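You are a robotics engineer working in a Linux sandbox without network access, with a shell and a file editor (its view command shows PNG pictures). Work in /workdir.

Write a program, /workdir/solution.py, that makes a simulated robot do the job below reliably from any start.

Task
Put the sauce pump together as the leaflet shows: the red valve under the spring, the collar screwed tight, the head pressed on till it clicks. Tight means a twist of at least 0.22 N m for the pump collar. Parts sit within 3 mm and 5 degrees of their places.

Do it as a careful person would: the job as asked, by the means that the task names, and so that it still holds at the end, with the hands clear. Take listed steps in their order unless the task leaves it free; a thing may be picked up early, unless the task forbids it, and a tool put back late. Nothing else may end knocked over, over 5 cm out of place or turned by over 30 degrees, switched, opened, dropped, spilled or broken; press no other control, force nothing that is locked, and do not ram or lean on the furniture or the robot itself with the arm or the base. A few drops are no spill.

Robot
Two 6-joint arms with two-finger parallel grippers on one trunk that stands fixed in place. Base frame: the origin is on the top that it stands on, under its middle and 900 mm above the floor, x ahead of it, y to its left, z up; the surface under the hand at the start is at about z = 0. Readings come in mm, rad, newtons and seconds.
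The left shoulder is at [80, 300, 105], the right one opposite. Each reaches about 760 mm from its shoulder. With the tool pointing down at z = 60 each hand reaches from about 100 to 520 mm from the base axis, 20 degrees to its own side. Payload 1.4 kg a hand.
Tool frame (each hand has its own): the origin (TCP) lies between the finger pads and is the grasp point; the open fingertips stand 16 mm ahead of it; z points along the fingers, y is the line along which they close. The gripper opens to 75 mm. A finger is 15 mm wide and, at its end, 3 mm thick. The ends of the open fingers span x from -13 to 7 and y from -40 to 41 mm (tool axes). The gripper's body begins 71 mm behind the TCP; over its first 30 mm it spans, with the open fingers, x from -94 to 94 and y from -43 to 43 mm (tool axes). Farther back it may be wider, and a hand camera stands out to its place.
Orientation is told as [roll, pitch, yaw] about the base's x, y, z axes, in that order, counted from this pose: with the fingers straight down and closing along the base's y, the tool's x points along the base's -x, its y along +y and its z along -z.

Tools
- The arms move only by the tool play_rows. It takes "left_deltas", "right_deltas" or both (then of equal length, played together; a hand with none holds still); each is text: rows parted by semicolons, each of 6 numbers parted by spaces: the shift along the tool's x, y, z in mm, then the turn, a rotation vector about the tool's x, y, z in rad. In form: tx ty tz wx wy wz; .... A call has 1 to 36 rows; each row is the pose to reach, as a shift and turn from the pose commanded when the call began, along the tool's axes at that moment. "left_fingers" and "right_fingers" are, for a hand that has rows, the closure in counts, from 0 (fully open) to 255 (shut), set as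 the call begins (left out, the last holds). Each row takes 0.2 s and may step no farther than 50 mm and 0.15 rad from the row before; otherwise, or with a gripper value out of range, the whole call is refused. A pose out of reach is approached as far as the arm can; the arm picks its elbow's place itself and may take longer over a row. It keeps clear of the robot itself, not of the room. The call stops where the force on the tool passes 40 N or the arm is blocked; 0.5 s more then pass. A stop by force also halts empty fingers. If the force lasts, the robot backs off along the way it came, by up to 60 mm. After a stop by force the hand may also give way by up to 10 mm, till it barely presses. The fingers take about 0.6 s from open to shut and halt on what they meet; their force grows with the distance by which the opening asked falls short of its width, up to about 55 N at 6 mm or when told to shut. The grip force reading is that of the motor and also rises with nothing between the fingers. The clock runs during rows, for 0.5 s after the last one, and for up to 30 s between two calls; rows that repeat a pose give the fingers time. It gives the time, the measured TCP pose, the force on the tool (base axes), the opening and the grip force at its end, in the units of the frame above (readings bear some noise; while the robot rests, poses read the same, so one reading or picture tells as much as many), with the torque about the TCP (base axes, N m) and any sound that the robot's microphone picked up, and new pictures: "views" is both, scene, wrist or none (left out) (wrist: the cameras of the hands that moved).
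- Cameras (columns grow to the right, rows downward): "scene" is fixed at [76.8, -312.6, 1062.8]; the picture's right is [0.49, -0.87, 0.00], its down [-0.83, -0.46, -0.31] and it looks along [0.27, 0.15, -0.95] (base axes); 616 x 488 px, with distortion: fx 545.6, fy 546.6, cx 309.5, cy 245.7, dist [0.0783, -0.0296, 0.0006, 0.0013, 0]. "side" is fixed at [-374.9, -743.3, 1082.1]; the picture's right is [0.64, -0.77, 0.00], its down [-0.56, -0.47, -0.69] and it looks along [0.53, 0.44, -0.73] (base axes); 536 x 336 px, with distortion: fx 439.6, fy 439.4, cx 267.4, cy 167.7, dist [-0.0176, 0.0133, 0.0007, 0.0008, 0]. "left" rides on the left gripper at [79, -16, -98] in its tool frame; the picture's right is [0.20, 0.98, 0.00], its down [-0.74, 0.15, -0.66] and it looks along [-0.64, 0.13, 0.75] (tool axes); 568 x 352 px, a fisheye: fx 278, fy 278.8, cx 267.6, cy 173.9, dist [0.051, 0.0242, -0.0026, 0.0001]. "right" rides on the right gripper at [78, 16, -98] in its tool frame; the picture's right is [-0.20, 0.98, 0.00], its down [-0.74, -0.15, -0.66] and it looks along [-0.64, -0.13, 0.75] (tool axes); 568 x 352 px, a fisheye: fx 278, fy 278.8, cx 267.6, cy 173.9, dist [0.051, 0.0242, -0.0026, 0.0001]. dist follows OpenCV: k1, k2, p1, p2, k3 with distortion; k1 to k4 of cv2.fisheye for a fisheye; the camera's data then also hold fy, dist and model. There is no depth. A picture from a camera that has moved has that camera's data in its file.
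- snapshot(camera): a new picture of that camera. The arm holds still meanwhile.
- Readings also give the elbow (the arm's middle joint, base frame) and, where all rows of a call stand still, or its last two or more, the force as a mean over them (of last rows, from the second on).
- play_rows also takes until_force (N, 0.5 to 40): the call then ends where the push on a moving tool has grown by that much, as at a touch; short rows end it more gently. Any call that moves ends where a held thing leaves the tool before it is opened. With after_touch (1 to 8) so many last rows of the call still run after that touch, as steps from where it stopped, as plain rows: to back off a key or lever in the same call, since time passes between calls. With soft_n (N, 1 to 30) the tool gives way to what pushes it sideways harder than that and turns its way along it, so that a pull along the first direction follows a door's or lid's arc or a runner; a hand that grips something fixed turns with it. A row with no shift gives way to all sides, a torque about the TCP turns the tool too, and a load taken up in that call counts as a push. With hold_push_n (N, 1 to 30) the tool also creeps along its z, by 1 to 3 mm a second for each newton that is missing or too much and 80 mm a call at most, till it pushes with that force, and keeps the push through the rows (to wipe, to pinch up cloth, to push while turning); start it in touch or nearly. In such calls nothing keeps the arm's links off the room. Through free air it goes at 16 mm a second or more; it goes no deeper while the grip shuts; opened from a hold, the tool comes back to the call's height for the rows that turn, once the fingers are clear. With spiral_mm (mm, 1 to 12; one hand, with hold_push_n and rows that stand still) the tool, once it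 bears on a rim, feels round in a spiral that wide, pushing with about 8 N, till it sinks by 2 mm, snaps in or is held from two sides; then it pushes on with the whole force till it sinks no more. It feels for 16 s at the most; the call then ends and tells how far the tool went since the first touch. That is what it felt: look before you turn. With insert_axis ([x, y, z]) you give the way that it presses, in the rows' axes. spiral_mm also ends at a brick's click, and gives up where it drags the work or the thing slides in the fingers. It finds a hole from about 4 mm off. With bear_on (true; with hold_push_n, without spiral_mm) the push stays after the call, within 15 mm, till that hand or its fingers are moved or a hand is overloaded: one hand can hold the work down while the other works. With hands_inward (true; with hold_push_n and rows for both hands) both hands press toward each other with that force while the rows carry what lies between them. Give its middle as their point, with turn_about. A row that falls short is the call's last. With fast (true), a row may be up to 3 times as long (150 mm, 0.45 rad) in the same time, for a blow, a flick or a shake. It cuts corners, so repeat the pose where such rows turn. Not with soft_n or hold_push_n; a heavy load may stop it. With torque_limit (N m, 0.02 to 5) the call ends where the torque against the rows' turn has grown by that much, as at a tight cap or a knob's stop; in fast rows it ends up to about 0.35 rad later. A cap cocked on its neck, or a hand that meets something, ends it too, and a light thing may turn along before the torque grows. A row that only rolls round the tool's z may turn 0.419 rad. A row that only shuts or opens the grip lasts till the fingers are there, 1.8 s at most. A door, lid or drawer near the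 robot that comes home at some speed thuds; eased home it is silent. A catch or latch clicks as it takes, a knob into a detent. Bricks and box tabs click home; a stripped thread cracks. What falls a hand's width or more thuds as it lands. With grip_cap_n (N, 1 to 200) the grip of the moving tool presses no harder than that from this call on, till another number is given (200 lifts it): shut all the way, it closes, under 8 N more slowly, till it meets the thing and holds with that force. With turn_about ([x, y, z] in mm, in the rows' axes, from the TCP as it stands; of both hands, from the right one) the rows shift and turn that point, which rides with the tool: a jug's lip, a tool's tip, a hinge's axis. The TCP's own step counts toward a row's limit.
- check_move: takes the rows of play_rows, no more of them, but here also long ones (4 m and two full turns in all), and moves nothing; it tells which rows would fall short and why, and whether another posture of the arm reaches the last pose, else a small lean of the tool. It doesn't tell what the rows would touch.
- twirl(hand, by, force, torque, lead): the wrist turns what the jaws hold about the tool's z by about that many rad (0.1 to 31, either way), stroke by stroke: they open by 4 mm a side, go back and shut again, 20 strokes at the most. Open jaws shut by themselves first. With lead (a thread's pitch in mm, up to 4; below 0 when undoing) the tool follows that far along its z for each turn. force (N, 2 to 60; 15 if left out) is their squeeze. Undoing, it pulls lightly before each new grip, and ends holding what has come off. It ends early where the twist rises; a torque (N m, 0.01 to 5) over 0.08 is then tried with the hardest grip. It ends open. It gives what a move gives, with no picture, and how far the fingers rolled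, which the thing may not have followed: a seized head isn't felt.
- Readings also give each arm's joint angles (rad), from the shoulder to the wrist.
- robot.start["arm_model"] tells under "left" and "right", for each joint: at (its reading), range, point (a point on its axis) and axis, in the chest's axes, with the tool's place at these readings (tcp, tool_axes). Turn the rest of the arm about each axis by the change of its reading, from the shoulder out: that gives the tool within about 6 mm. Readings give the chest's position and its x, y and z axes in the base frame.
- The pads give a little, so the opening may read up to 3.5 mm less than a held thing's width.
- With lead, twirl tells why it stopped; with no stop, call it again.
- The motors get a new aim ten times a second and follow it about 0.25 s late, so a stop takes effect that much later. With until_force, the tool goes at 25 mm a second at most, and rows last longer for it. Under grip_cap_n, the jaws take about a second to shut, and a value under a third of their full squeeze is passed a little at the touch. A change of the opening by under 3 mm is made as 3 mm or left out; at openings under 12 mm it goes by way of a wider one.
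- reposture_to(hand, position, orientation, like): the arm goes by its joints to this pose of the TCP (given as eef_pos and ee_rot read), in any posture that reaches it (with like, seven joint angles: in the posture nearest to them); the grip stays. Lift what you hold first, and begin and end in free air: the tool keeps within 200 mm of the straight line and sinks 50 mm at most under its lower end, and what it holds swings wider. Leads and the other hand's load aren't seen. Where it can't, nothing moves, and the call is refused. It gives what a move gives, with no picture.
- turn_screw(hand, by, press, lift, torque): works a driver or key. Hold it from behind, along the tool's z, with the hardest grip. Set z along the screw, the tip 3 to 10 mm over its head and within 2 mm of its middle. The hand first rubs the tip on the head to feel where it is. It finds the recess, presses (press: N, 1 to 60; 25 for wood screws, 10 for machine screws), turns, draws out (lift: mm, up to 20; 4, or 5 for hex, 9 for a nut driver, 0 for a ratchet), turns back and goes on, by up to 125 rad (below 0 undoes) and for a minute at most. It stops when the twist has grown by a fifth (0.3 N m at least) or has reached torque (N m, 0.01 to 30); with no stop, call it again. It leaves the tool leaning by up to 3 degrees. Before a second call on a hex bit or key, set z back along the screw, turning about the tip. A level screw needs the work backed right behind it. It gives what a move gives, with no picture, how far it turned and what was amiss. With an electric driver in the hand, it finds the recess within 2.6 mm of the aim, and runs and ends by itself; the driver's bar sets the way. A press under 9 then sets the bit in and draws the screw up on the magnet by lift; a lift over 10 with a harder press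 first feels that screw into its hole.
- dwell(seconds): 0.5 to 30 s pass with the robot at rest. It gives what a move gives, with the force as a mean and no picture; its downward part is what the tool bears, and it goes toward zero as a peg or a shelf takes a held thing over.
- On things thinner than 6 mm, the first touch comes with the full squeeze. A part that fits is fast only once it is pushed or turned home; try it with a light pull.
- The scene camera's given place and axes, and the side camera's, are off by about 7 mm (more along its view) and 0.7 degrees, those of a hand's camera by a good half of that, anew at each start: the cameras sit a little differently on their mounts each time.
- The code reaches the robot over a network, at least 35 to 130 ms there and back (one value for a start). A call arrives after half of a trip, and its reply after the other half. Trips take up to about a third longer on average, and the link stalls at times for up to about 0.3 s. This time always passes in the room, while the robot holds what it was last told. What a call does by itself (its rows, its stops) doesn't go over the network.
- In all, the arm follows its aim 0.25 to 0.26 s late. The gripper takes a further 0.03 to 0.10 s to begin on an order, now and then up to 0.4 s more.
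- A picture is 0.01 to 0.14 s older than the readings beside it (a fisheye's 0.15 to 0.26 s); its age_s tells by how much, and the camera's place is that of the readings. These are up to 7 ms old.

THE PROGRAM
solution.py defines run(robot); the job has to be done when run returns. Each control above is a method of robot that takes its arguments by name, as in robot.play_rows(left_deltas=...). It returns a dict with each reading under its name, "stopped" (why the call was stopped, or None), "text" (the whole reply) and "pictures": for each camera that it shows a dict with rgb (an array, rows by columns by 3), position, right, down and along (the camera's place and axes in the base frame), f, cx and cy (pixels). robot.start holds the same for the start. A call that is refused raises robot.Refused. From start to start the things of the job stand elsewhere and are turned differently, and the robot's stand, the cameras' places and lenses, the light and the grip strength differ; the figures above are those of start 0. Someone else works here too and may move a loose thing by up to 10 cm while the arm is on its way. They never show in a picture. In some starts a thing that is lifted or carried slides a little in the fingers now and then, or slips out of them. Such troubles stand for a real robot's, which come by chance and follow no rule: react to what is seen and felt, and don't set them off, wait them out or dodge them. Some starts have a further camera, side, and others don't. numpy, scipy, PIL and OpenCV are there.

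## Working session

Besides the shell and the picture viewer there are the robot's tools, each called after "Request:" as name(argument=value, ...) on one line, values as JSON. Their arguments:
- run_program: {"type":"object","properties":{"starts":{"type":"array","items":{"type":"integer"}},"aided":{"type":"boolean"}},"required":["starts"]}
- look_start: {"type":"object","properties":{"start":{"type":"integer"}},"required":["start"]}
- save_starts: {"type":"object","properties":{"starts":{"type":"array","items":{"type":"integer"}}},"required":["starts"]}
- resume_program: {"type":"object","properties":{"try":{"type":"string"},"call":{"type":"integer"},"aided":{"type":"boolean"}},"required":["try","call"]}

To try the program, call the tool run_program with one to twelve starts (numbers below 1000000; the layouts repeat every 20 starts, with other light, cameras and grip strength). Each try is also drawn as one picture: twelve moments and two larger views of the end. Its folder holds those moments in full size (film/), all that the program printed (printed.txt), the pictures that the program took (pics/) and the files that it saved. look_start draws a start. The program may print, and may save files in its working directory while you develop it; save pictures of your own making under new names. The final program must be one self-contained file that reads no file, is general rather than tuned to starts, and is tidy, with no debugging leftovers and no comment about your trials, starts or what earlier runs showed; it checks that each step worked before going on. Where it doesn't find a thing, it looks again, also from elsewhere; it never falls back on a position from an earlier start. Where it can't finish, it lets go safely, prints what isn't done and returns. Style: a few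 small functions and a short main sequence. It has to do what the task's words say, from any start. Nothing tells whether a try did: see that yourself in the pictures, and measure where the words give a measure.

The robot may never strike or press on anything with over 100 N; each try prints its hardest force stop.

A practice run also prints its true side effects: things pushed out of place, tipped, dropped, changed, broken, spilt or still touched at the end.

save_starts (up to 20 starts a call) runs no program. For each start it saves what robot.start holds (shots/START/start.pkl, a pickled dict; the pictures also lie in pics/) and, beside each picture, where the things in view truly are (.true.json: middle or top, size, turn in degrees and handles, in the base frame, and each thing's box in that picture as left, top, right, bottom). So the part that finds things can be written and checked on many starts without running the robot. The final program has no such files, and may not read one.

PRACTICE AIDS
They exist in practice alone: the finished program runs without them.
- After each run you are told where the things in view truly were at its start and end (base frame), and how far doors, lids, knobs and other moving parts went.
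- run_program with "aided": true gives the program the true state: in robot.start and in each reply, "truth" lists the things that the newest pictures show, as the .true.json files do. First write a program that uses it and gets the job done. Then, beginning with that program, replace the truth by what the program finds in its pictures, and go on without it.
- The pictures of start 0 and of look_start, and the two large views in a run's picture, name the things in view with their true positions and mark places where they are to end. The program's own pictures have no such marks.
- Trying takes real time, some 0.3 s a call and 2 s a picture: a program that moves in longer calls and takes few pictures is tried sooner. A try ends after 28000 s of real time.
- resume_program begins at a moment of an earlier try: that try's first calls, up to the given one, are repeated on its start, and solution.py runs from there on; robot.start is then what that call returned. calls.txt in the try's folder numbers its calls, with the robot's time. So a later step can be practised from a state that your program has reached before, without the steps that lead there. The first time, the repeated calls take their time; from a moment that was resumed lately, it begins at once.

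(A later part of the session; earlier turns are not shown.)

```bash
cd /workdir && cat src/c_see.py
```

```text
# ---------------------------------------------------------------- seeing

ANY = (-9, -8, 8, 9)
COLOURS = {  # for warmth, pinkness and brightness: where the likeness begins, is full, is still full, and ends
    "blue": ((-9, -8, -0.35, 0), ANY, ANY),
    "cream": ((0, 0.15, 0.44, 0.56), (-0.36, -0.24, -0.06, 0.03), (-0.9, -0.4, 8, 9)),
    "pale": ((-0.35, -0.1, 0.42, 0.56), (-0.36, -0.24, 0.06, 0.15), (-0.9, -0.4, 8, 9)),
    "white": ((-0.25, -0.03, 0.15, 0.33), (-0.2, -0.09, 0.02, 0.12), (-0.5, -0.05, 8, 9)),
    "red": (ANY, (0.2, 0.55, 8, 9), ANY),
    "yellow": (ANY, (-9, -8, -0.45, -0.22), ANY),
    "brown": ((0.03, 0.25, 8, 9), (-0.05, 0.06, 0.35, 0.55), (-9, -8, 0.1, 0.5)),
    "black": ((-0.42, -0.15, 0.17, 0.42), (-0.22, -0.09, 0.07, 0.17), (-9, -8, -0.25, 0.2)),
    "coil": ((-9, -8, 0.35, 0.7), (-0.3, -0.15, 0.08, 0.2), ANY),
    "hole": (ANY, ANY, (-9, -8, -2.5, 0.8)),
    "steel": (ANY, ANY, ANY)}
STEPS = {"coil": 0.6, "hole": 0.12}  # these are told by a fall of their likeness across the edge


def ramp(value, low, high):
    return np.clip((value - low) / (high - low), 0, 1)


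def blur(image, width):
    return cv2.GaussianBlur(image.astype(np.float32), (0, 0), width)


def likeness(view, colour):
    """For each pixel, from 0 to 1, how well it could be a surface of that colour; a coil is told by its glitter."""
    if colour not in view.maps:
        balanced = blur(view.picture["rgb"] * view.balance, 2.5 if colour == "coil" else 0.7)
        red, green, blue = np.moveaxis(np.log((balanced + 8) / 128), -1, 0)
        shares = [np.interp(measure, knots, (0, 1, 1, 0))
                  for measure, knots in zip((red - blue, red + blue - 2 * green, green), COLOURS[colour])]
        if colour == "coil":
            grey = blur(np.sqrt(view.picture["rgb"].mean(2) / 255), 0.5)
            closed, opened = (cv2.morphologyEx(grey, kind, np.ones((7, 7))) for kind in (cv2.MORPH_CLOSE, cv2.MORPH_OPEN))
            glitter = blur(closed - opened, 1)
            shares.append(ramp(glitter + cv2.morphologyEx(glitter, cv2.MORPH_OPEN, np.ones((6, 6))), 0.04, 0.26))
        view.maps[colour] = np.prod(shares, axis=0).astype(np.float32)
    return view.maps[colour]


def shown(view, points, covers):
    """Whether the points lie in the picture with none of the covers before them."""
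    pixels, (rows, columns, _) = view.project(points), view.picture["rgb"].shape
    inside = (pixels > 3).all(-1) & (pixels < [columns - 4, rows - 4]).all(-1)
    for cover in covers + hands(view):
        inside[inside] = ~cover.hides(place(view.pose), points[inside])
    return inside


@dataclass
class Edges:
    """Points of a thing's outline in one picture: their places in the thing's frame, their pixels and outward normals,
    the length of outline that each stands for, and from 0 to 1 how much the picture looks like that edge at OFFSETS."""
    local: np.ndarray
    pixels: np.ndarray
    normals: np.ndarray
    lengths: np.ndarray
    signs: np.ndarray

    def moves(self, view, pose, camera=None):
        """By how many pixels each point moves outwards when the thing takes this pose."""
        return ((view.project(apply(pose, self.local), camera) - self.pixels) * self.normals).sum(-1)


def edge_signs(view, colour, pixels, normals, offsets):
    lines, beside = pixels[:, None] + offsets[:, None] * normals[:, None], normals[:, None, ::-1] * [1, -1]
    inside, outside = (sample(likeness(view, colour), lines + k * normals[:, None]) for k in (-2, 2))
    gate = ramp(inside - outside, 0, STEPS[colour]) if colour in STEPS else inside * (1 - 0.6 * outside)
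    image = likeness(view, colour) if colour == "coil" else view.linear
    profiles = sum(sample(image, lines + k * beside) for k in (-1, 0, 1)).reshape(*inside.shape, -1) / 3
    change = norm(np.gradient(profiles, 0.5, axis=1), axis=-1) / (norm(profiles, axis=-1) + 0.3)
    crest = cv2.dilate(np.nan_to_num(change), np.ones((1, 7)))
    return np.nan_to_num(gate * (change / (crest + 1e-6)) ** 2 * crest / (crest + 0.025))


def find_edges(view, thing, covers, offsets):
    found = [(np.zeros((0, 3)), np.zeros((0, 2)), np.zeros((0, 2)), np.zeros(0), np.zeros((0, len(offsets))))]
    for colour, local, outwards, along in thing.outline(place(view.pose)):
        points, outwards, along = apply(thing.pose, local), outwards @ thing.pose[:3, :3].T, along @ thing.pose[:3, :3].T
        kept = shown(view, points, covers) & shown(view, points + 1.5 * unit(outwards), covers)
        if kept.any():
            pixels, normals = pixels_across(view, points[kept], outwards[kept], unit(along[kept]))
            lengths = norm(view.project((points + along)[kept]) - pixels, axis=1)
            found.append((local[kept], pixels, normals, lengths, edge_signs(view, colour, pixels, normals, offsets)))
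    return Edges(*map(np.concatenate, zip(*found)))


def fit(views, thing, freedoms, covers, scales=(1, 0.3), slack=0.6):
    """The pose near the thing's own in which its outline best lies on edges in the pictures, and what share of it does.

    Each freedom is a row of shift and turn, in the thing's frame, by about which the pose may be off;
    the pictures may disagree by about slack mm."""
    random, best = np.random.default_rng(0), np.zeros(len(freedoms))
    for scale in scales:
        if not views:
            return thing.pose, 0.0
        poses = thing.pose @ from_row((best + 0.01 * np.eye(len(best) + 1, len(best), -1)) @ freedoms)
        nearest = min(norm(place(view.pose) - place(poses[0])) / view.picture["f"] for view in views)
        spread = max(norm(to_row(from_row(freedoms))[:, :3], axis=1).max(), 40 * abs(freedoms[:, 3:]).max())
        count = int(np.clip(5 * scale * spread / nearest, 10, 160))
        edges = [find_edges(view, thing.at(poses[0]), covers, np.arange(-count, count + 1) / 2) for view in views]
        slopes = 200 * np.hstack([edge.moves(view, poses[1:]) for edge, view in zip(edges, views)]).astype(np.float32)
        lengths, signs = np.hstack([edge.lengths for edge in edges]), np.vstack([edge.signs for edge in edges])
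        if lengths.sum() < 20:
            return poses[0], 0.0
        steps, middles = np.zeros((1, len(best))), np.arange(len(signs)) * signs.shape[1] + count + 0.5
        for noise in scale * 0.55 ** np.arange(7):
            width = max(0.25 * noise * np.median(norm(slopes, axis=0)), slack / nearest)
            soft = cv2.GaussianBlur(cv2.dilate(signs, np.ones((1, 2 * int(width) + 1))), (0, 1), width + 0.3)
            tries = steps[random.integers(len(steps), size=500)] + noise * random.normal(size=(500, len(best)))
            tries = np.vstack([steps, tries])
            totals = soft.take((middles + np.clip(tries.astype(np.float32) @ slopes, -count, count)).astype(int)) @ lengths
            order = np.argsort(1.5 * ((best + tries) ** 2).sum(1) - totals)[:15]
            steps = tries[order]
        best = best + steps[0]
    return thing.pose @ from_row(best @ freedoms), totals[order[0]] / (lengths.sum() + 30)


def freedoms(shifts, turns, pivot=0 * Z, axes=np.eye(3)):
    """Shifts along three axes and turns about them in degrees, with the turns about the pivot; all in a thing's frame."""
    turned = np.array(turns)[:, None] * DEG * axes
    rows = np.block([[np.array(shifts)[:, None] * axes, 0 * axes], [np.cross(pivot, turned), turned]])
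    return rows[rows.any(1)]


def glimpse(view, thing, point, covers, reach=3.0, sway=0.0):
    """The pose of a thing as this one picture shows it, and how well it fits; it may sway about a point of its own."""
    ray = unit(place(thing.pose @ shift(point)) - place(view.pose))
    across = unit(np.cross(Z, ray))
    axes = np.array([across, np.cross(ray, across), ray]) @ thing.pose[:3, :3]
    square = thing.name in ("crock", "lid")
    loose = np.vstack([freedoms((reach, reach, 1 + square), (0, 0, sway), point, axes), freedoms(0 * Z, 1.5 * square * Z, point)])
    return fit([view], thing, loose, covers, (1, 0.4, 0.15), 0.2)


def cross_sights(views, points):
    """The place that each view shows at its point. Up and down in the pictures count little, as ends show less exactly than sides."""
    rays = unit(np.array(points) - [place(view.pose) for view in views])
    across = unit(np.cross(Z, rays))
    rows = np.vstack([across, 0.12 * np.cross(rays, across), 0.04 * rays])
    return np.linalg.lstsq(rows, (rows * np.tile(points, (3, 1))).sum(1), rcond=None)[0]


def find_board(scene):
    points = np.transpose(grid(np.arange(50, 650, 5), np.arange(-650, 650, 5), [BOARD_TOP]))
    blue = np.nan_to_num(sample(likeness(scene, "blue"), scene.project(points))).reshape(120, -1)
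    middle = points[cv2.blur(blue, (124, 52), borderType=cv2.BORDER_CONSTANT).argmax()]
    board = Thing("board", BOARD, shift(middle * [1, 1, 0]))
    pose, score = fit([scene], board, freedoms((25, 25, 15), (0, 0, 3)), [])
    if score < 0.15:
        raise Trouble("the board is not in sight")
    return board.at(shift(-pose[2, 3] * Z) @ pose)


def resting(part, pose, board):
    """The pose, raised or lowered until the part just lies on the board or the top."""
    points = apply(pose, np.vstack([solid.skin for solid in part.solids]))
    floor = BOARD_TOP * (board.distance(points * [1, 1, 0] + 6 * Z) < 0)
    return shift((floor - points[:, 2]).max() * Z) @ pose


def likely_places(views, part, board, covers):
    """Where over the board and beside it the pictures agree on the part's colour, the best first."""
    body, step = part.solids[0], 4
    size = np.ptp(body.corners, axis=0)
    flat = apply(board.pose, np.transpose(grid(np.arange(-220, 210, step), np.arange(-400, 400, step), [0])))
    votes = []
    for height in np.linspace(size.min() / 2, BOARD_TOP + body.centre[2], 3):
        points = flat + height * Z
        seen = np.array([shown(view, points, covers) / norm(points - place(view.pose), axis=1) for view in views])
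        likes = np.nan_to_num([sample(likeness(view, body.colour), view.project(points)) for view in views])
        share = ((seen * likes).sum(0) / (seen.sum(0) + 0.002)).reshape(-1, 200)
        votes.append(blur(share ** 2, size[0] / 5 / step) - 0.7 * blur(share ** 2, size[0] / step))
    votes = np.max(votes, axis=0)
    peaks = ((votes == cv2.dilate(votes, np.ones((int(size[0] / step) | 1,) * 2))) & (votes > 0.02)).ravel()
    for cover in covers:
        peaks[peaks] = cover.distance(flat[peaks] + (BOARD_TOP + 7) * Z) > 4
    order = np.argsort(-votes.ravel()[peaks])
    return flat[peaks][order], votes.ravel()[peaks][order]


def best_views(views, point, covers, count):
    seeing = [view for view in views if shown(view, point[None], covers)[0]]
    return sorted(seeing, key=lambda view: norm(place(view.pose) - point) / view.picture["f"])[:count]


def ways_to_lie(part, point, board):
    """Poses in which a part may rest about here: upright, tipped over the board's rim, or on its side."""
    around = np.arange(12) * 30 * DEG
    spins = turn(Z, around[:3] if part.name in ("crock", "lid") else around if part.name == "head" else around[:1])
    turns, size = [spins], np.ptp(part.solids[0].corners, axis=0)
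    rim, ahead, left = board.distance(point + np.array([0 * X, X, Y]) + 6 * Z)
    if size[0] < 60 and size[2] < 30 and -8 < rim < size[0] / 2:
        turns.append(turn(unit(np.array([rim - left, ahead - rim, 0])), 24 * DEG) @ spins)
    if part.turns == 24:
        turns.append(turn(Z, around[:6] if part.reversible else around) @ turn(Y, (72 if size[2] > 60 else 90) * DEG))
    return [resting(part, shift(point) @ turned @ shift(-part.solids[0].centre), board) for turned in np.vstack(turns)]


def refit(views, part, pose, board, covers, reach=4.0):
    """Fits a part's pose to the nearest pictures; it is taken to lie flat unless it fits much better aslant."""
    views, covers = best_views(views, place(pose @ shift(part.middle)), covers, 8), covers + [board]
    pose, score = fit(views, part.at(pose), freedoms([reach] * 3, (8, 8, 8 * (part.turns < 24)), part.middle), covers)
    level = turn(unit(np.cross(Z, pose[:3, 2])) @ pose[:3, :3], -wrap(tilt(pose), 90 * DEG))
    flat = resting(part, pose @ shift(part.middle) @ level @ shift(-part.middle), board)
    spin = 5 * (part.turns < 24 or abs(flat[2, 2]) < 0.5)
    flat, flat_score = fit(views, part.at(flat), freedoms((reach / 2, reach / 2, 1), spin * Z, part.middle, flat[:3, :3]), covers)
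    return (flat, flat_score) if flat_score > 0.88 * score else (pose, 0.88 * score)


def find(views, part, board, covers):
    """Poses that the part may be in, each with how well it fits, the best first."""
    size = np.ptp(part.solids[0].corners, axis=0)
    places, votes = likely_places(views, part, board, covers)
    loose, found = freedoms(np.clip(size / 4, 4, 25), (10, 10, 15 * (part.turns < 24)), part.middle), []
    for point, vote in zip(places[:8], votes):
        if vote < 0.25 * votes[0] or any(score > 0.47 for _, score in found):
            break
        near = best_views(views, point + (BOARD_TOP + part.middle[2]) * Z, covers, 5)
        rough = [fit(near, part.at(pose), loose, covers + [board], (1, 0.4)) for pose in ways_to_lie(part, point, board)]
        fine = [refit(views, part, pose, board, covers, size.max() / 20 + 2) for pose, _ in best_first(rough)[:2]]
        found.append(best_first(fine)[0])
    return best_first(found)


def best_first(fits):
    return sorted(fits, key=lambda result: -result[1])


def label_shares(views, crock, covers):
    """For each of the crock's four sides, how dark the pictures show it where a label would be; NaN if they do not."""
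    spots, shares = np.transpose(grid([57], np.arange(-30, 31, 6), np.arange(26, 60, 6))), []
    for side in crock.pose @ turn(Z, np.arange(4) * 90 * DEG):
        points = apply(side, spots)
        facing = [view for view in views if unit(place(view.pose) - points[0]) @ side[:3, 0] > 0.25]
        pale = np.hstack([[], *(sample(likeness(view, "pale"), view.project(points))[shown(view, points, covers)] for view in facing)])
        shares.append(1 - pale.mean() if len(pale) > 40 else np.nan)
    return np.array(shares)
```

```bash
cd /workdir && cat src/d_calib.py src/e_plan.py
```

```text
# ---------------------------------------------------------------- calibration

# Looks over the top for the left arm, mirrored for the right: x, y, z, then heading, lean and roll in degrees.
LOOKS = [(250, 280, 230, 0, 35, 0), (370, 330, 200, -35, 30, 0), (380, 120, 250, -10, 40, 25),
         (260, 60, 170, -60, 15, 0), (330, -60, 190, -30, 35, -25), (270, 170, 220, 10, 50, 0),
         (340, 180, 160, -55, 25, 30), (300, 40, 240, -10, 35, -30)]
# Straight edges of a finger in the tool's frame, y counted from its inner face: start, end, outward direction.
FINGER_EDGES = np.array([[(5.94, 2.6, 14.53), (6.57, 6.93, -12.85), Y], [(6.57, 6.93, -12.85), (7.23, 16.75, -38), Y],
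                         [(5.94, 0, 14.53), (5.94, 2.6, 14.53), Z], [(-6.11, 0, 14.53), (-18.63, 0, 0.53), -Y],
                         [(-18.63, 0, 0.53), (-57.09, 2.13, -45), -Y]])
ARM_SPREAD = np.array([0.01, 0.012, 0.012, 0.04, 0.04, 0.04, 2.5, 2.5, 3.5, 0.004, 0.004, 0.004, 0.003, 2, 2, 1.2])
SCENE_SPREAD = np.array([7, 7, 15, 0.01, 0.01, 0.01])
STRAY_SPREAD = np.array([0.05, 0.1, 0.1, 0.1, 0.1, 0.1]) * DEG
BOARD_SPREAD = np.array([30, 30, 0.01, 1e-5, 1e-5, 0.05])


def finger_edge_errors(arm, views):
    """Finds the open fingers in an arm's pictures; returns their pixel errors as a function of the mount's error."""
    grey = np.quantile([view.picture["rgb"].mean(2) for view in views], 0.7, axis=0)
    image = cv2.GaussianBlur(np.minimum(grey / 255, 0.7) ** 2.2, (0, 0), 0.7).astype(np.float32)
    edges = [(start + share * (end - start) + views[0].hands[arm.name][1] / 2 * Y, outwards, unit(end - start))
             for start, end, outwards in FINGER_EDGES for share in np.linspace(0.15, 0.85, 2 + int(norm(end - start) / 4))]
    points, outwards, along = np.moveaxis(np.concatenate([edges, np.array(edges) * [1, -1, 1]]), 1, 0)
    mount_error = np.zeros(6)
    for spread in (12, 8, 5, 3, 2, 1.5):
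        pixels, normals = pixels_across(views[0], points, outwards, along, arm.drawn_mount @ from_row(mount_error))
        offsets = np.arange(-2.5 * spread - 1, 2.5 * spread + 1.1, 0.5)
        profiles = sample(image, pixels[:, None] + offsets[:, None] * normals[:, None])
        found, strength = strongest_step(np.gradient(profiles, axis=1), offsets, spread)
        weights = np.minimum(strength / 0.01, 1) * 3 / spread

        def errors(error, pixels=pixels, normals=normals, found=found, weights=weights):
            moved = views[0].project(points, arm.drawn_mount @ from_row(error)) - pixels
            return weights * ((moved * normals).sum(1) - found)

        mount_error = ARM_SPREAD[6:12] * robust_step(lambda x: errors(x * ARM_SPREAD[6:12]), mount_error / ARM_SPREAD[6:12])
    return errors


def rim_errors(view, board, spread):
    """Finds the board's rim within about spread mm; returns its pixel errors as a function of board's and camera's pose."""
    reach = max(1.5, spread * view.picture["f"] / norm(place(board.pose) - place(view.pose)))
    offsets = np.arange(-2 * reach - 2, 2 * reach + 2.1, 0.5)
    edges = find_edges(view, board, [], offsets)
    found, strength = strongest_step(edges.signs, offsets, reach)
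    return lambda pose, camera: ramp(strength, 0.1, 0.5) / reach * (edges.moves(view, pose, camera) - found)


def match_features(views):
    """Indices of two views and the two rays, for each feature that both of them show."""
    sift, features, matches = cv2.SIFT_create(contrastThreshold=0.015), [], []
    for view in views:
        brightest = np.max([other.picture["rgb"].mean(2) for other in views if other.camera == view.camera], axis=0)
        beside_fingers = cv2.erode((brightest > 110).astype(np.uint8), np.ones((11, 11)))
        grey = cv2.cvtColor(view.picture["rgb"], cv2.COLOR_RGB2GRAY)
        spots, codes = sift.detectAndCompute(grey, None if view.camera == "scene" else beside_fingers)
        features.append((view.rays(cv2.KeyPoint_convert(spots) - 0.25), np.sqrt(codes / codes.sum(1, keepdims=True))))
    for i, j in itertools.combinations(range(len(views)), 2):
        distance = 1 - features[i][1] @ features[j][1].T
        partner, nearest = distance.argmin(1), np.partition(distance, 1, axis=1)
        clear = (nearest[:, 0] < 0.6 * nearest[:, 1]) & (distance.argmin(0)[partner] == np.arange(len(partner)))
        matches += [(i, j, features[i][0][k], features[j][0][partner[k]]) for k in np.nonzero(clear)[0]]
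    return [np.array(column) for column in zip(*matches)]


def ray_errors(cameras, matches):
    """For each matched feature: by how many pixels its two rays miss each other."""
    first, second, u, v = matches
    u, v = np.einsum("nab,nb->na", cameras[first, :3, :3], u), np.einsum("nab,nb->na", cameras[second, :3, :3], v)
    base = place(cameras[second]) - place(cameras[first])
    a, b = np.cross(base, u), np.cross(base, v)
    return 278 * (a * v).sum(1) / np.sqrt((a * a).sum(1) + (b * b).sum(1))


def calibrate(rig, views, board):
    """Finds the errors of arms and cameras that make all pictures agree; corrects the views and the board."""
    spreads = [ARM_SPREAD, ARM_SPREAD, SCENE_SPREAD, BOARD_SPREAD, np.tile(STRAY_SPREAD, len(views))]
    fingers = [finger_edge_errors(arm, [view for view in views if view.camera == name]) for name, arm in rig.arms.items()]
    matches, first_board = match_features(views), board.pose
    joints = {name: np.array([view.joints[name] for view in views]) for name in rig.arms}
    drawn = np.array([camera_pose(view.picture) for view in views])

    def state(scaled):
        *arms, scene, moved, stray = np.split(scaled * np.concatenate(spreads), np.cumsum([len(s) for s in spreads[:-1]]))
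        models = {name: ArmModel(arm.side, arm.drawn_mount, error) for (name, arm), error in zip(rig.arms.items(), arms)}
        poses = {name: model.tool(joints[name] + stray.reshape(-1, 6)) @ model.mount for name, model in models.items()}
        poses["scene"] = drawn @ from_row(scene)
        cameras = np.array([poses[view.camera][k] for k, view in enumerate(views)])
        return models, scene, cameras, first_board @ from_row(moved)

    def residuals(scaled):
        models, _, cameras, board_pose = state(scaled)
        mounts = [errors(model.error[6:12]) for errors, model in zip(fingers, models.values())]
        edges = [errors(board_pose, camera) for errors, camera in zip(rims, cameras)]
        return np.concatenate([ray_errors(cameras, matches) / tolerance, *mounts, *edges])

    scaled = np.zeros(sum(map(len, spreads)))
    for tolerance, edge_spread in ((30, 0), (12, 0), (5, 0), (2.5, 0), (2, 8), (2, 4), (1.5, 2), (1.5, 1)):
        rims = [rim_errors(view, board, edge_spread) for view in views if edge_spread]
        scaled = robust_step(residuals, scaled)
        models, rig.scene_error, cameras, board.pose = state(scaled)
        for view, camera in zip(views, cameras):
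            view.pose = camera
            view.hands = {name: (model.tool(view.joints[name]), view.hands[name][1]) for name, model in models.items()}
    for name, arm in rig.arms.items():
        arm.model = models[name]


def balance_colours(rig, views, board):
    """Sets each camera's gains so that the board looks the same to all."""
    points = apply(board.pose, np.transpose(grid(np.arange(-120, 121, 8), np.arange(-300, 301, 8), [BOARD_TOP])))
    for camera, gains in rig.balance.items():
        colours = np.vstack([sample(blur(view.picture["rgb"], 1), view.project(points[shown(view, points, [])]))
                             for view in views if view.camera == camera])
        gains[:] = BOARD_COLOUR / np.median(colours[colours[:, 2] > 1.15 * colours[:, 0] + 3], axis=0)
    for view in views:
        view.maps.clear()
# ---------------------------------------------------------------- planning

PINCH = np.array([-1.0, 0, 8])  # the point of the pads that is laid on a part's axis
FINGERTIP = np.array([0, 0, 14.5])
TIGHT = 0.42  # the twist that is given to the collar, in N m
BACK_OFF, LIFT, SPARE = 55.0, 35.0, 18.0  # the way in along the fingers, the way up, and the opening beyond a part's width
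HOVER = 4.0  # how high over a rim a part is lined up with it
HEADINGS = 24


@dataclass
class Grasps:
    """Ways to hold a part, as arrays over heading and kind: the tool in the part's frame, the width held, and merit."""
    tools: np.ndarray
    widths: np.ndarray
    merits: np.ndarray


def grasps_of(part, mount):
    """Those in which the camera at this mount sees what the part goes into are the better ones."""
    heading, rank, lean = grid(np.arange(HEADINGS) * 2 * np.pi / HEADINGS, range(len(part.grips)), np.arange(-105, 106, 10) * DEG)
    height, width = np.array(part.grips, float)[rank].T
    tools = tool_pose(height[:, None] * Z, heading, lean) @ shift(-PINCH)
    fits = clearance(hand(tools, width[:, None] + 3), [part.at(np.eye(4))]) > 0.7
    below = place(inv(tools @ mount) @ shift(-12 * Z))
    unseen = ramp(abs(np.arctan2(below[:, 1], below[:, 2])), 28 * DEG, 36 * DEG)
    merits = np.where(fits, -rank - abs(abs(lean) - 20 * DEG) / (15 * DEG) - (lean < 0) - 4 * unseen, -np.inf)
    return Grasps(*(values.reshape(HEADINGS, -1, *values.shape[1:]) for values in (tools, width, merits)))


def ease(arm, stations, wanted, obstacles):
    """How comfortably the arm takes all stations, each a pair of tool poses and openings; -inf where it cannot."""
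    joints = [arm.model.solve(tools[wanted]) for tools, _ in stations]
    slack = np.min([room(q) for q in joints], axis=0)
    gaps = np.where(slack > 0.04, 10.0, 0)
    for q, (_, openings) in zip(joints, stations):
        open_ = gaps > 3
        if open_.any():
            movers = limbs(arm, q[open_], np.minimum(openings[wanted][open_, None], 75))
            gaps[open_] = np.minimum(gaps[open_], clearance(movers, obstacles, 10.0))
    scores = np.full(wanted.shape, -np.inf)
    scores[wanted] = np.where(gaps > 3, np.minimum(slack, 0.3) / 0.1 + gaps / 2, -np.inf)
    return scores


def ease_at_rest(arm, pose, grasps, wanted, obstacles):
    """For taking a part up from this pose, or setting it down there."""
    tools, opening = pose @ grasps.tools, grasps.widths + SPARE
    stations = [(tools, opening), (tools @ shift(-0.4 * BACK_OFF * Z), opening), (tools @ shift(-BACK_OFF * Z), opening + 75),
                (shift(LIFT * Z) @ tools, grasps.widths)]
    return ease(arm, stations, wanted, obstacles)


def lowest_hold(part, tools):
    """How far down on the pump the part can be carried, with the tool held like this in the part's frame."""
    fingertips = apply(tools, FINGER[:6])[..., 2].min(-1)
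    return np.maximum(part.seat, (part.mouth if part.peg else part.seat) + 1.5 - fingertips)


def ease_at_pump(arm, part, crock, grasps, wanted, obstacles):
    height = lowest_hold(part, grasps.tools)
    low, high = crock @ shift(height[..., None] * Z) @ grasps.tools, crock @ shift((part.mouth + 12) * Z) @ grasps.tools
    opening = grasps.widths + SPARE
    stations = [(low, opening), (high, grasps.widths), (low @ shift(-BACK_OFF * Z), opening)]
    return ease(arm, stations, wanted & (height <= part.free), obstacles)


def same_poses(part, pose):
    return [pose] + part.reversible * [pose @ shift(2 * part.middle) @ turn(X, np.pi)]


@dataclass
class Carry:
    """One taking up and setting down: the part as it lies and as it is to lie, and the tool in its frame."""
    score: float
    arm: Arm
    start: np.ndarray
    end: np.ndarray
    tool: np.ndarray
    width: float


def best_carry(part, grasps, starts, end, ease_at_end):
    """Starts are triples of arm, pose and ease; ease_at_end gives it for an arm and the grasps that are wanted."""
    period, carries = HEADINGS // part.turns, []
    for arm, start, taking in starts:
        wanted = np.tile(np.isfinite(taking).reshape(-1, period, taking.shape[1]).any(0), (part.turns, 1))
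        putting = ease_at_end(arm, wanted)
        scores = np.array([taking + grasps.merits + np.roll(putting, -k * period, 0) for k in range(part.turns)])
        k, *best = np.unravel_index(scores.argmax(), scores.shape)
        carries.append(Carry(scores.max(), arm, start, end @ turn(Z, k * 2 * np.pi / part.turns),
                             grasps.tools[tuple(best)], grasps.widths[tuple(best)]))
    return max(carries, key=lambda carry: carry.score)


def free_spots(part, board, things):
    """Places on the board with room all round for the part and a hand, the roomiest first."""
    spots = apply(board.pose, np.transpose(grid(np.arange(-80, 81, 20), np.arange(-250, 251, 25), [BOARD_TOP])))
    gaps = np.min([thing.distance(spots + 14 * Z) for thing in things if thing.name not in ("top", "board")], axis=0)
    gaps, chosen = np.minimum(gaps, 90) - norm(spots - place(part.pose), axis=1) / 20, []
    for spot in spots[np.argsort(-gaps)]:
        if all(norm(spot - other) > 90 for other in chosen):
            chosen.append(spot)
    return chosen[:4]


def axis_grasps(arms, centre, opening, obstacles, leans):
    """For each arm and lean: the tool poses all round that pinch this point, and how comfortably the arm takes them."""
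    for arm, lean in itertools.product(arms, leans):
        tools = tool_pose(centre, np.arange(72) * 5 * DEG, lean * DEG) @ shift(-PINCH)
        stations = [(tools, np.full(72, opening)), (tools @ shift(-BACK_OFF * Z), np.full(72, opening))]
        yield arm, tools, ease(arm, stations, np.ones(72, bool), obstacles)


def route(arm, goal, obstacles):
    """Joints to pass on a free way to the goal: straight, or raised at the shoulder, or by ever wider detours."""
    def gaps(path):
        movers = limbs(arm, path, arm.opening())
        if arm.load:
            movers.append(arm.load.at(arm.model.tool(path) @ arm.hold))
        return clearance(movers, obstacles, 20.0)

    def free(a, b):
        path = arm.between(a, b, 12)
        from_ends = norm(place(arm.model.tool(path))[:, None] - place(arm.model.tool(ends)), axis=-1)
        return room(b) > 0.02 and (gaps(path) >= np.minimum((at_ends - 3 + 0.1 * from_ends).min(1), 14)).all()

    ends, random = np.array([arm.joints(), goal]), np.random.default_rng(0)
    at_ends, trees = gaps(ends), [[[ends[0]]], [[goal]]]
    if free(*ends):
        return [goal]
    for attempt in range(240):
        own, other = trees[attempt % 2], trees[1 - attempt % 2]
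        way = own[random.integers(len(own)) * (attempt > 20)]
        stop = way[-1] - min(0.12 * (attempt // 2 + 1), 0.6) * np.eye(6)[1] if attempt < 10 else \
            way[-1] + random.normal([0, -0.2, 0, 0, 0, 0], 0.3)
        if free(way[-1], stop):
            own.append(way + [stop])
            for rest in sorted(other, key=lambda rest: norm(rest[-1] - stop))[:3]:
                if free(stop, rest[-1]):
                    return (own[-1] + rest[::-1])[::1 - 2 * (attempt % 2)][1:]
    raise Trouble(f"the {arm.name} arm has no free way")


def lookouts(arm, target, distances):
    """Joints from which the arm's camera sees a point just beyond its fingertips; with the camera's places."""
    heading, lean, roll, distance = grid(np.arange(0, 360, 12) * DEG, np.arange(5, 70, 10) * DEG,
                                         np.arange(-100, 101, 50) * DEG, distances)
    eye = place(arm.model.mount)
    joints = arm.model.solve(tool_pose(target, heading, lean, roll) @ shift(-eye - distance[:, None] * unit(55 * Z - eye)))
    joints = joints[room(joints) > 0.08]
    return joints, place(arm.model.tool(joints) @ arm.model.mount)
```

```bash
cd /workdir && cat src/f_job.py src/g_work.py
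```

```text
# ---------------------------------------------------------------- the work top

def parked(arm):
    return solve_joints(arm.side, tool_pose([60, 560 * arm.side, 240], 90 * DEG * arm.side, 25 * DEG))


class Bench:
    """What is known of the work top and of the pump so far, and ways to learn more."""

    def __init__(self, robot):
        self.rig, self.parts = Rig(robot), pump_parts()
        self.arms, self.crock = list(self.rig.arms.values()), self.parts["crock"]
        self.board, self.views, self.fixtures, self.fitted = None, [], [], []

    def covers(self, *without):
        return [part for part in self.parts.values() if part.pose is not None and part not in without]

    def things(self, *without):
        """All that the arms keep clear of; while a part is missing, it may stand anywhere."""
        missing = [max(solid.corners[:, 2].max() for solid in part.solids) for part in self.parts.values() if part.pose is None]
        unknown = [Thing("unknown", [box((-230, 200), (-400, 400), (0, max(missing) + 18))], self.board.pose)] if missing else []
        known = [replace(part, berth=0.5) if part in self.fitted else part for part in self.covers(*without)]
        return self.fixtures + unknown + known

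    def obstacles(self, arm):
        other = self.rig.other(arm)
        upper_arm = Thing("upper arm", UPPER_ARM_SOLIDS, other.model.links(other.joints())[0])
        return self.things(arm.load) + limbs(other, other.joints(), other.opening()) + [upper_arm]

    def travel(self, arm, joints, **options):
        arm.swing(*route(arm, joints, self.obstacles(arm)), **options)

    def park(self, *arms):
        for arm in arms:
            if abs(arm.joints() - parked(arm)).max() > 0.1:
                self.travel(arm, parked(arm), opening=75)

    def look(self, camera):
        self.views.append(self.rig.look(camera))
        return self.views[-1]

    def take_post(self, arm, target, down, near, side=None):
        """Sets the arm's camera on the target, as nearly as may be that many degrees above it, that near, and on that side."""
        joints, eyes = lookouts(arm, target, near + np.array([0, 35, 80, 140]))
        lines, obstacles = unit(eyes - target), self.obstacles(arm)
        costs = abs(np.arcsin(lines[:, 2]) / DEG - down) / 15 + norm(eyes - target, axis=1) / 70 + abs(joints[:, 5]) / 4
        if side is not None:
            costs += 2.5 * norm(unit(lines[:, :2]) - unit(side[:2]), axis=1)
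        for cover in obstacles:
            costs += 5 * cover.hides(target, eyes) * (cover.distance(target[None]) > 6)
        joints = joints[np.argsort(costs)]
        for begin in range(0, len(joints), 60):
            clear = clearance(limbs(arm, joints[begin:begin + 60], 75), obstacles, 26.0) > 25
            if clear.any():
                self.travel(arm, joints[begin + clear.argmax()], opening=75)
                return True
        return False

    def look_round(self, target, down=45, near=190):
        """Takes two near pictures of a place, from the left and from the right."""
        for side in (1, -1):
            arm = self.arms[int(target[1] + 170 * side < 0)]
            self.park(self.rig.other(arm))
            if self.take_post(arm, target, down, near, side * Y - 0.8 * X):
                self.look(arm.name)

    def calibrate(self):
        for arm in self.arms:
            heading = -arm.side * arm.joints()[0]
            raised = tool_pose(place(shift([60, 300 * arm.side, 240]) @ turn(Z, heading) @ shift(280 * X)), heading, 25 * DEG)
            arm.swing(solve_joints(arm.side, raised), parked(arm), opening=75)
        self.board = find_board(self.look("scene"))
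        for arm in self.arms:
            looks = np.array(LOOKS) * [1, arm.side, 1, arm.side * DEG, DEG, arm.side * DEG]
            stops = solve_joints(arm.side, tool_pose(looks[:, :3], *looks[:, 3:].T))
            for joints in stops:
                arm.swing(joints)
                self.look(arm.name)
            arm.swing(stops[0], parked(arm))
        calibrate(self.rig, self.views, self.board)
        balance_colours(self.rig, self.views, self.board)
        self.fixtures = fixtures(self.board)

    def scan(self, down=55):
        """Takes pictures of the whole board from above."""
        self.park(*self.arms)
        self.look("scene")
        spots = place(self.board.pose @ shift(np.outer([270, 90, -90, -270], Y)))
        for arm in self.arms:
            for spot in spots[::arm.side]:
                if arm.side * spot[1] > -200 and self.take_post(arm, spot, down, 290):
                    self.look(arm.name)
            self.park(arm)

    def locate(self, part):
        """Finds a part in the pictures so far; while they leave doubt, looks nearer and from elsewhere."""
        part.pose = None
        for attempt, sure in enumerate((0.38, 0.32, 0.3, 0.27, 0.24)):
            found = find(self.views, part, self.board, self.covers())
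            if found and found[0][1] > sure + 0.5 * max([score - 0.25 for _, score in found[1:]] + [0]):
                part.pose = found[0][0]
                return
            if attempt == 2 or not found:
                self.scan(35 + 8 * attempt)
            for pose, _ in found[:1 + (attempt > 0)]:
                self.look_round(place(pose @ shift(part.middle)), 55 - 6 * attempt)
        raise Trouble(f"the {part.name} is nowhere to be seen")

    def find_label(self):
        """Turns the crock's frame so that its x points to the label."""
        for _ in range(4):
            shares = label_shares(self.views, self.crock, self.covers(self.crock))
            guesses = np.where(np.isnan(shares), 0.33, shares)
            if np.sort(guesses)[-1] > np.sort(guesses)[-2] + 0.15:
                self.crock.pose = self.crock.pose @ turn(Z, guesses.argmax() * 90 * DEG)
                return
            for side in np.argsort(-guesses)[:2]:
                face = self.crock.pose @ turn(Z, side * 90 * DEG) @ shift([65, 0, 45])
                arm = self.arms[int(face[1, 3] + 400 * face[1, 0] < 0)]
                self.park(self.rig.other(arm))
                if self.take_post(arm, place(face), 35, 220, face[:3, 0]):
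                    self.look(arm.name)
        raise Trouble("the crock's label is not to be seen")

    def survey(self):
        self.calibrate()
        self.scan()
        self.parts["plunger"].pose = self.board.pose @ shift(PLUNGER_SOCKET)
        for name in ("crock", "lid", "barrel", "collar", "head", "first ring", "second ring", "valve", "spring"):
            self.locate(self.parts[name])
        self.find_label()

    def move_pump(self, move):
        for part in {self.crock, *self.fitted}:
            part.pose = move @ part.pose
# ---------------------------------------------------------------- handling parts

def plan_carry(bench, part):
    """The best way to take the part to the pump, or else to a place on the board from which there is one."""
    def starts_from(pose):
        return [(arm, start, ease_at_rest(arm, start, grasps, np.isfinite(grasps.merits), things))
                for arm in bench.arms for start in same_poses(part, pose)]

    def to_pump(starts):
        return best_carry(part, grasps, starts, bench.crock.pose,
                          lambda arm, wanted: ease_at_pump(arm, part, bench.crock.pose, grasps, wanted, things))

    grasps, things = grasps_of(part, bench.arms[0].model.mount), bench.things(part)
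    starts = starts_from(part.pose)
    carry = to_pump(starts)
    if np.isfinite(carry.score):
        return carry, True
    spins = turn(Z, np.arange(0, 360, 45) * DEG)
    ways = [*spins[:8 // min(part.turns, 8)], *(spins @ turn(Y, 90 * DEG))[:8 * (part.turns == 24)]]
    for spot in free_spots(part, bench.board, things):
        ends = [resting(part, shift(spot) @ way @ shift(-part.middle), bench.board) for way in ways]
        carries = [best_carry(part, grasps, starts, end, lambda arm, wanted: ease_at_rest(arm, end, grasps, wanted, things))
                   for end in ends]
        for carry in sorted(carries, key=lambda carry: -carry.score):
            if np.isfinite(carry.score) and np.isfinite(to_pump(starts_from(carry.end)).score):
                return carry, False
    raise Trouble(f"the {part.name} lies where no hand can take it")


def approach(bench, arm, tool, thing, covers):
    """Brings the open hand near a tool pose at a thing; returns the move by which its own camera corrects that pose."""
    bench.park(bench.rig.other(arm))
    bench.travel(arm, arm.model.solve(tool @ shift(-BACK_OFF * Z)), opening=75)
    point = place(inv(thing.pose) @ tool @ shift(PINCH))
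    pose, score = glimpse(bench.look(arm.name), thing, point, covers + [bench.board])
    move = place(pose @ shift(point)) - place(thing.pose @ shift(point))
    if score < 0.18 or norm(move) > 9:
        raise Trouble(f"the {thing.name} is not where it was")
    return shift(move)


def close_on(arm, tool, width):
    arm.slide(tool @ shift(-14 * Z), opening=min(75, width + SPARE))
    arm.settle(tool, PINCH, 0.8, 6)
    arm.grip(0)
    if not -5 < arm.opening() - width < 3:
        raise Trouble("the fingers did not close on the part as they should")


def take(bench, part, carry):
    arm = carry.arm
    start = approach(bench, arm, carry.start @ carry.tool, part.at(carry.start), bench.covers(part)) @ carry.start
    close_on(arm, start @ carry.tool, carry.width)
    hold = inv(arm.pose()) @ start
    arm.load, arm.hold = part, shift(-Y * place(hold @ carry.tool @ shift(PINCH))[1]) @ hold


def let_go(arm):
    arm.load = None
    arm.grip(min(75, arm.opening() + SPARE))
    arm.slide(arm.pose() @ shift(-BACK_OFF * Z))


def set_down(bench, arm, pose):
    part, tool = arm.load, pose @ inv(arm.hold)
    bench.travel(arm, arm.model.solve(shift(LIFT * Z) @ tool))
    arm.settle(shift(6 * Z) @ tool, PINCH, 0.8)
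    arm.lower(shift(-2 * Z) @ tool, PINCH, 5)
    let_go(arm)
    bench.views.clear()
    bench.look_round(place(part.pose @ shift(part.middle)))
    part.pose, score = refit(bench.views, part, part.pose, bench.board, bench.covers(part))
    if score < 0.3:
        raise Trouble(f"the {part.name} did not stay where it was set down")


def watch(bench, arm, height):
    """Sets the other arm's camera on the pump, at right angles to this arm's."""
    target, other = place(bench.crock.pose @ shift(height * Z)), bench.rig.other(arm)
    side = np.cross(Z, place(arm.pose() @ arm.model.mount) - target)
    side *= np.sign(side @ (place(other.model.links(other.joints())[0]) - target))
    if not bench.take_post(other, target, 22 if height > 150 else 32, 170, side):
        raise Trouble("the other hand cannot watch the pump")


def sight_part(views, part, pivot, covers, wide):
    """Finds a part in two pictures, of which the second is made to agree with the first; returns how well it fits."""
    pose, _ = glimpse(views[0], part, pivot, covers, 1.5 * wide, 1.5 * wide)
    other, _ = glimpse(views[1], part.at(pose), pivot, covers, 2 + wide, 2 * wide)
    views[1] = views[1].moved(shift(place(pose @ shift(pivot)) - place(other @ shift(pivot))))
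    loose = freedoms((0.7, 0.7, 0.7), (2 * wide, 2 * wide, 2 * (part.turns < 24)), pivot)
    part.pose, score = fit(views, part.at(pose), loose, covers, (1, 0.4, 0.15), 0.2)
    return score


def sight_target(bench, views, target, point):
    """Finds a point of a part of the pump in two pictures; the plunger may lean by itself, all else moves as one."""
    covers, wobbly = bench.covers(target), target.name == "plunger"
    for wide in (1, 2.5):
        loose = freedoms(2.5 * wide * np.ones(3), wide * (2.5 * (X + Y) if wobbly else 1.5 * (target.turns < 24) * Z), 10 * Z)
        pose, score = fit(views, target, loose, covers)
        if score > 0.22:
            break
    if score < 0.1:
        raise Trouble(f"the {target.name} is not where it was")
    seen = [place(glimpse(view, target.at(pose), point, covers, 1.5, wobbly)[0] @ shift(point)) for view in views]
    pose = shift(cross_sights(views, seen) - place(pose @ shift(point))) @ pose
    if wobbly:
        target.pose = pose
    else:
        bench.move_pump(pose @ inv(target.pose))


def sight(bench, arm, part, gate):
    """With both hands' cameras: brings the poses of a part and of its gate's target up to date, as this arm has them."""
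    views, before = [bench.look(arm.name), bench.look(bench.rig.other(arm).name)], part.pose
    pivot = place(inv(arm.hold) @ shift(PINCH))[2] * Z
    for wide in (1, 3):
        tried, part.pose = list(views), before
        score = sight_part(tried, part, pivot, bench.covers(part), wide)
        if score > 0.25:
            break
    if score < 0.12:
        raise Trouble(f"the {part.name} is not where it should be")
    if arm.load:
        arm.hold = inv(arm.pose()) @ part.pose
    sight_target(bench, tried, bench.parts[gate.target], gate.other * Z)


def offset(bench, part, gate):
    """Where the part's rim is, seen from the rim that it has to pass."""
    return place(part.pose @ shift(gate.own * Z)) - place(bench.parts[gate.target].pose @ shift(gate.other * Z))


def tool_at(bench, arm, gate, spin, away):
    """The tool's pose that holds the part upright, with its rim this far from the gate's."""
    upright = shift(-place(bench.crock.pose)) @ bench.crock.pose @ spin
    return shift(place(bench.parts[gate.target].pose @ shift(gate.other * Z)) + away) @ upright @ shift(-gate.own * Z) @ inv(arm.hold)


def line_up(bench, arm, gate, spin, aside):
    """Brings the held part just over a gate."""
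    away = aside + HOVER * Z
    for _ in range(4):
        arm.settle(tool_at(bench, arm, gate, spin, away), place(arm.hold @ shift(gate.own * Z)), 0.7 * gate.within)
        sight(bench, arm, arm.load, gate)
        if norm((offset(bench, arm.load, gate) - away) * [1, 1, 0.25]) < gate.within and tilt(arm.load.pose) < 2.5 * DEG:
            break


def enter(bench, arm, gate, spin):
    """Lowers the held part through a gate, feeling about if it meets the rim; tells whether it is through."""
    part, point = arm.load, place(arm.hold @ shift(gate.own * Z))
    arm.nudge(point, np.outer([0.4, 0.8, 1, 1], -(offset(bench, part, gate)[2] + 2) * Z))
    for radius, force in ((0, 7), (3, 7), (5, 7), (0, gate.force)):
        if radius:
            arm.wiggle(point, radius)
        goal = tool_at(bench, arm, gate, spin, offset(bench, part, gate) * [1, 1, 0] - gate.depth * Z)
        if arm.lower(goal, point, force) < 0.3 * gate.depth:
            break
    sight(bench, arm, part, gate)
    return offset(bench, part, gate)[2] < -0.5 * gate.depth


def descend(bench, arm, spin, height, force):
    """Lowers the held part along the pump's axis; returns its height there."""
    goal = bench.crock.pose @ spin @ shift(height * Z)
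    if arm.load.peg:
        goal = shift((place(arm.load.pose) - place(goal)) * [1, 1, 0]) @ goal
    return height + arm.lower(goal @ inv(arm.hold), place(arm.hold), force, 3)


def insert(bench, arm, end):
    """Puts the held part on the pump, lifting it and looking again whenever it stays on a rim."""
    part, spin = arm.load, inv(bench.crock.pose) @ end
    bench.travel(arm, arm.model.solve(end @ shift((part.mouth + 14) * Z) @ inv(arm.hold)))
    watch(bench, arm, part.mouth)
    for gate in part.gates:
        for attempt in range(8):
            line_up(bench, arm, gate, spin, 0.4 * np.sqrt(max(attempt - 1, 0)) * turn(Z, 2.4 * attempt)[:3, 0])
            if enter(bench, arm, gate, spin):
                break
            arm.slide(shift((HOVER + 3 - offset(bench, part, gate)[2]) * Z) @ arm.pose())
        else:
            raise Trouble(f"the {part.name} does not go in")
    low = lowest_hold(part, inv(arm.hold))
    descend(bench, arm, spin, low - 12 * (low < part.seat + 2), part.force)


def inspect(bench, arm, part):
    """Looks at a part that has just been left on the pump; returns its height there."""
    gate = part.gates[-1]
    sight(bench, arm, part, gate)
    return bench.parts[gate.target].seat + gate.other - gate.own + offset(bench, part, gate)[2]


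def press(bench, part, low):
    """Presses on the middle of the part with the shut fingertips, until they are this low; returns how far they stay above."""
    things = [thing for thing in bench.things(part) if thing.name not in ("barrel", "valve", "plunger")]
    top = place(part.pose @ shift(2 * part.middle))[2] - place(bench.crock.pose)[2]
    options = axis_grasps(bench.arms, place(bench.crock.pose @ shift((top + 10) * Z)), 10, things, (15, 22, 30))
    arm, tools, scores = max(options, key=lambda option: option[2].max())
    if not np.isfinite(scores.max()):
        raise Trouble(f"no hand can press on the {part.name}")
    mark = bench.parts["barrel"] if part.peg else part
    site = approach(bench, arm, tools[scores.argmax()], mark, bench.covers(mark)) @ bench.crock.pose
    aim = shift(place(site) - place(tools[scores.argmax()] @ shift(FINGERTIP))) @ tools[scores.argmax()]
    arm.grip(0)
    arm.settle(shift((top + 6) * Z) @ aim, FINGERTIP)
    left = arm.lower(shift(low * Z) @ aim, FINGERTIP, part.force, 3)
    arm.slide(shift((top + 25) * Z) @ aim)
    arm.slide(arm.pose() @ shift(-35 * Z), opening=75)
    return arm, left


def screw_tight(bench, collar):
    """Turns the collar stroke by stroke, with the hand leaning past the stem, until it takes a firm twist."""
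    def sweep(option):
        runs = np.isfinite(np.tile(option[2], 2))
        lengths = [np.argmin(np.append(runs[start:start + 25], False)) for start in range(72)]
        start = max(range(72), key=lambda start: (lengths[start], np.tile(option[2], 2)[start:start + lengths[start]].sum()))
        return option[0], option[1][np.arange(start, start + lengths[start])[::-1] % 72]

    options = axis_grasps(bench.arms, place(bench.crock.pose @ shift(127 * Z)), 58, bench.things(collar), (15, 22, 30))
    arm, tools = max(map(sweep, options), key=lambda option: len(option[1]))
    if len(tools) < 6:
        raise Trouble("no hand has room to turn the collar")
    tools = approach(bench, arm, tools[len(tools) // 2], collar, bench.covers(collar)) @ tools
    path, at = arm.model.solve(tools), len(tools) // 2
    arm.slide(tools[at], opening=58)
    for _ in range(int(1700 / (5 * len(tools) - 5))):
        arm.play([*path[at::-1], path[0], path[0]])
        arm.settle(tools[0], PINCH, 0.8)
        arm.grip(0)
        arm.slide(shift(-1.5 * Z) @ arm.pose())
        at, twist = 0, 0.0
        while at < len(path) - 1 and twist < TIGHT:
            count = min(6 if twist < 0.2 else 1, len(path) - 1 - at)
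            arm.play([*(arm.joints() + path[at + 1:at + 1 + count] - path[at])[[*range(count), -1, -1]]], torque_limit=0.3)
            at, twist = max(at + 1, norm(path - arm.joints(), axis=1).argmin()), arm.reading("torque")[2]
        arm.grip(58)
        if twist >= TIGHT:
            arm.slide(arm.pose() @ shift(-BACK_OFF * Z), opening=75)
            return arm
    raise Trouble("the collar does not come tight")


def mount(bench, part):
    """One try at putting a part in its place, from wherever it lies."""
    carry, to_pump = plan_carry(bench, part)
    arm = carry.arm
    take(bench, part, carry)
    arm.slide(shift(LIFT * Z) @ arm.pose(), 8)
    if not to_pump:
        set_down(bench, arm, carry.end)
        return mount(bench, part)
    spin = inv(bench.crock.pose) @ carry.end
    insert(bench, arm, carry.end)
    let_go(arm)
    height = inspect(bench, arm, part)
    if part.name in ("valve", "spring"):
        arm, left = press(bench, part, 123)
    elif part.name == "collar":
        arm = screw_tight(bench, part)
    part.pose = bench.crock.pose @ spin @ shift(part.seat * Z)
    bench.fitted.append(part)
```

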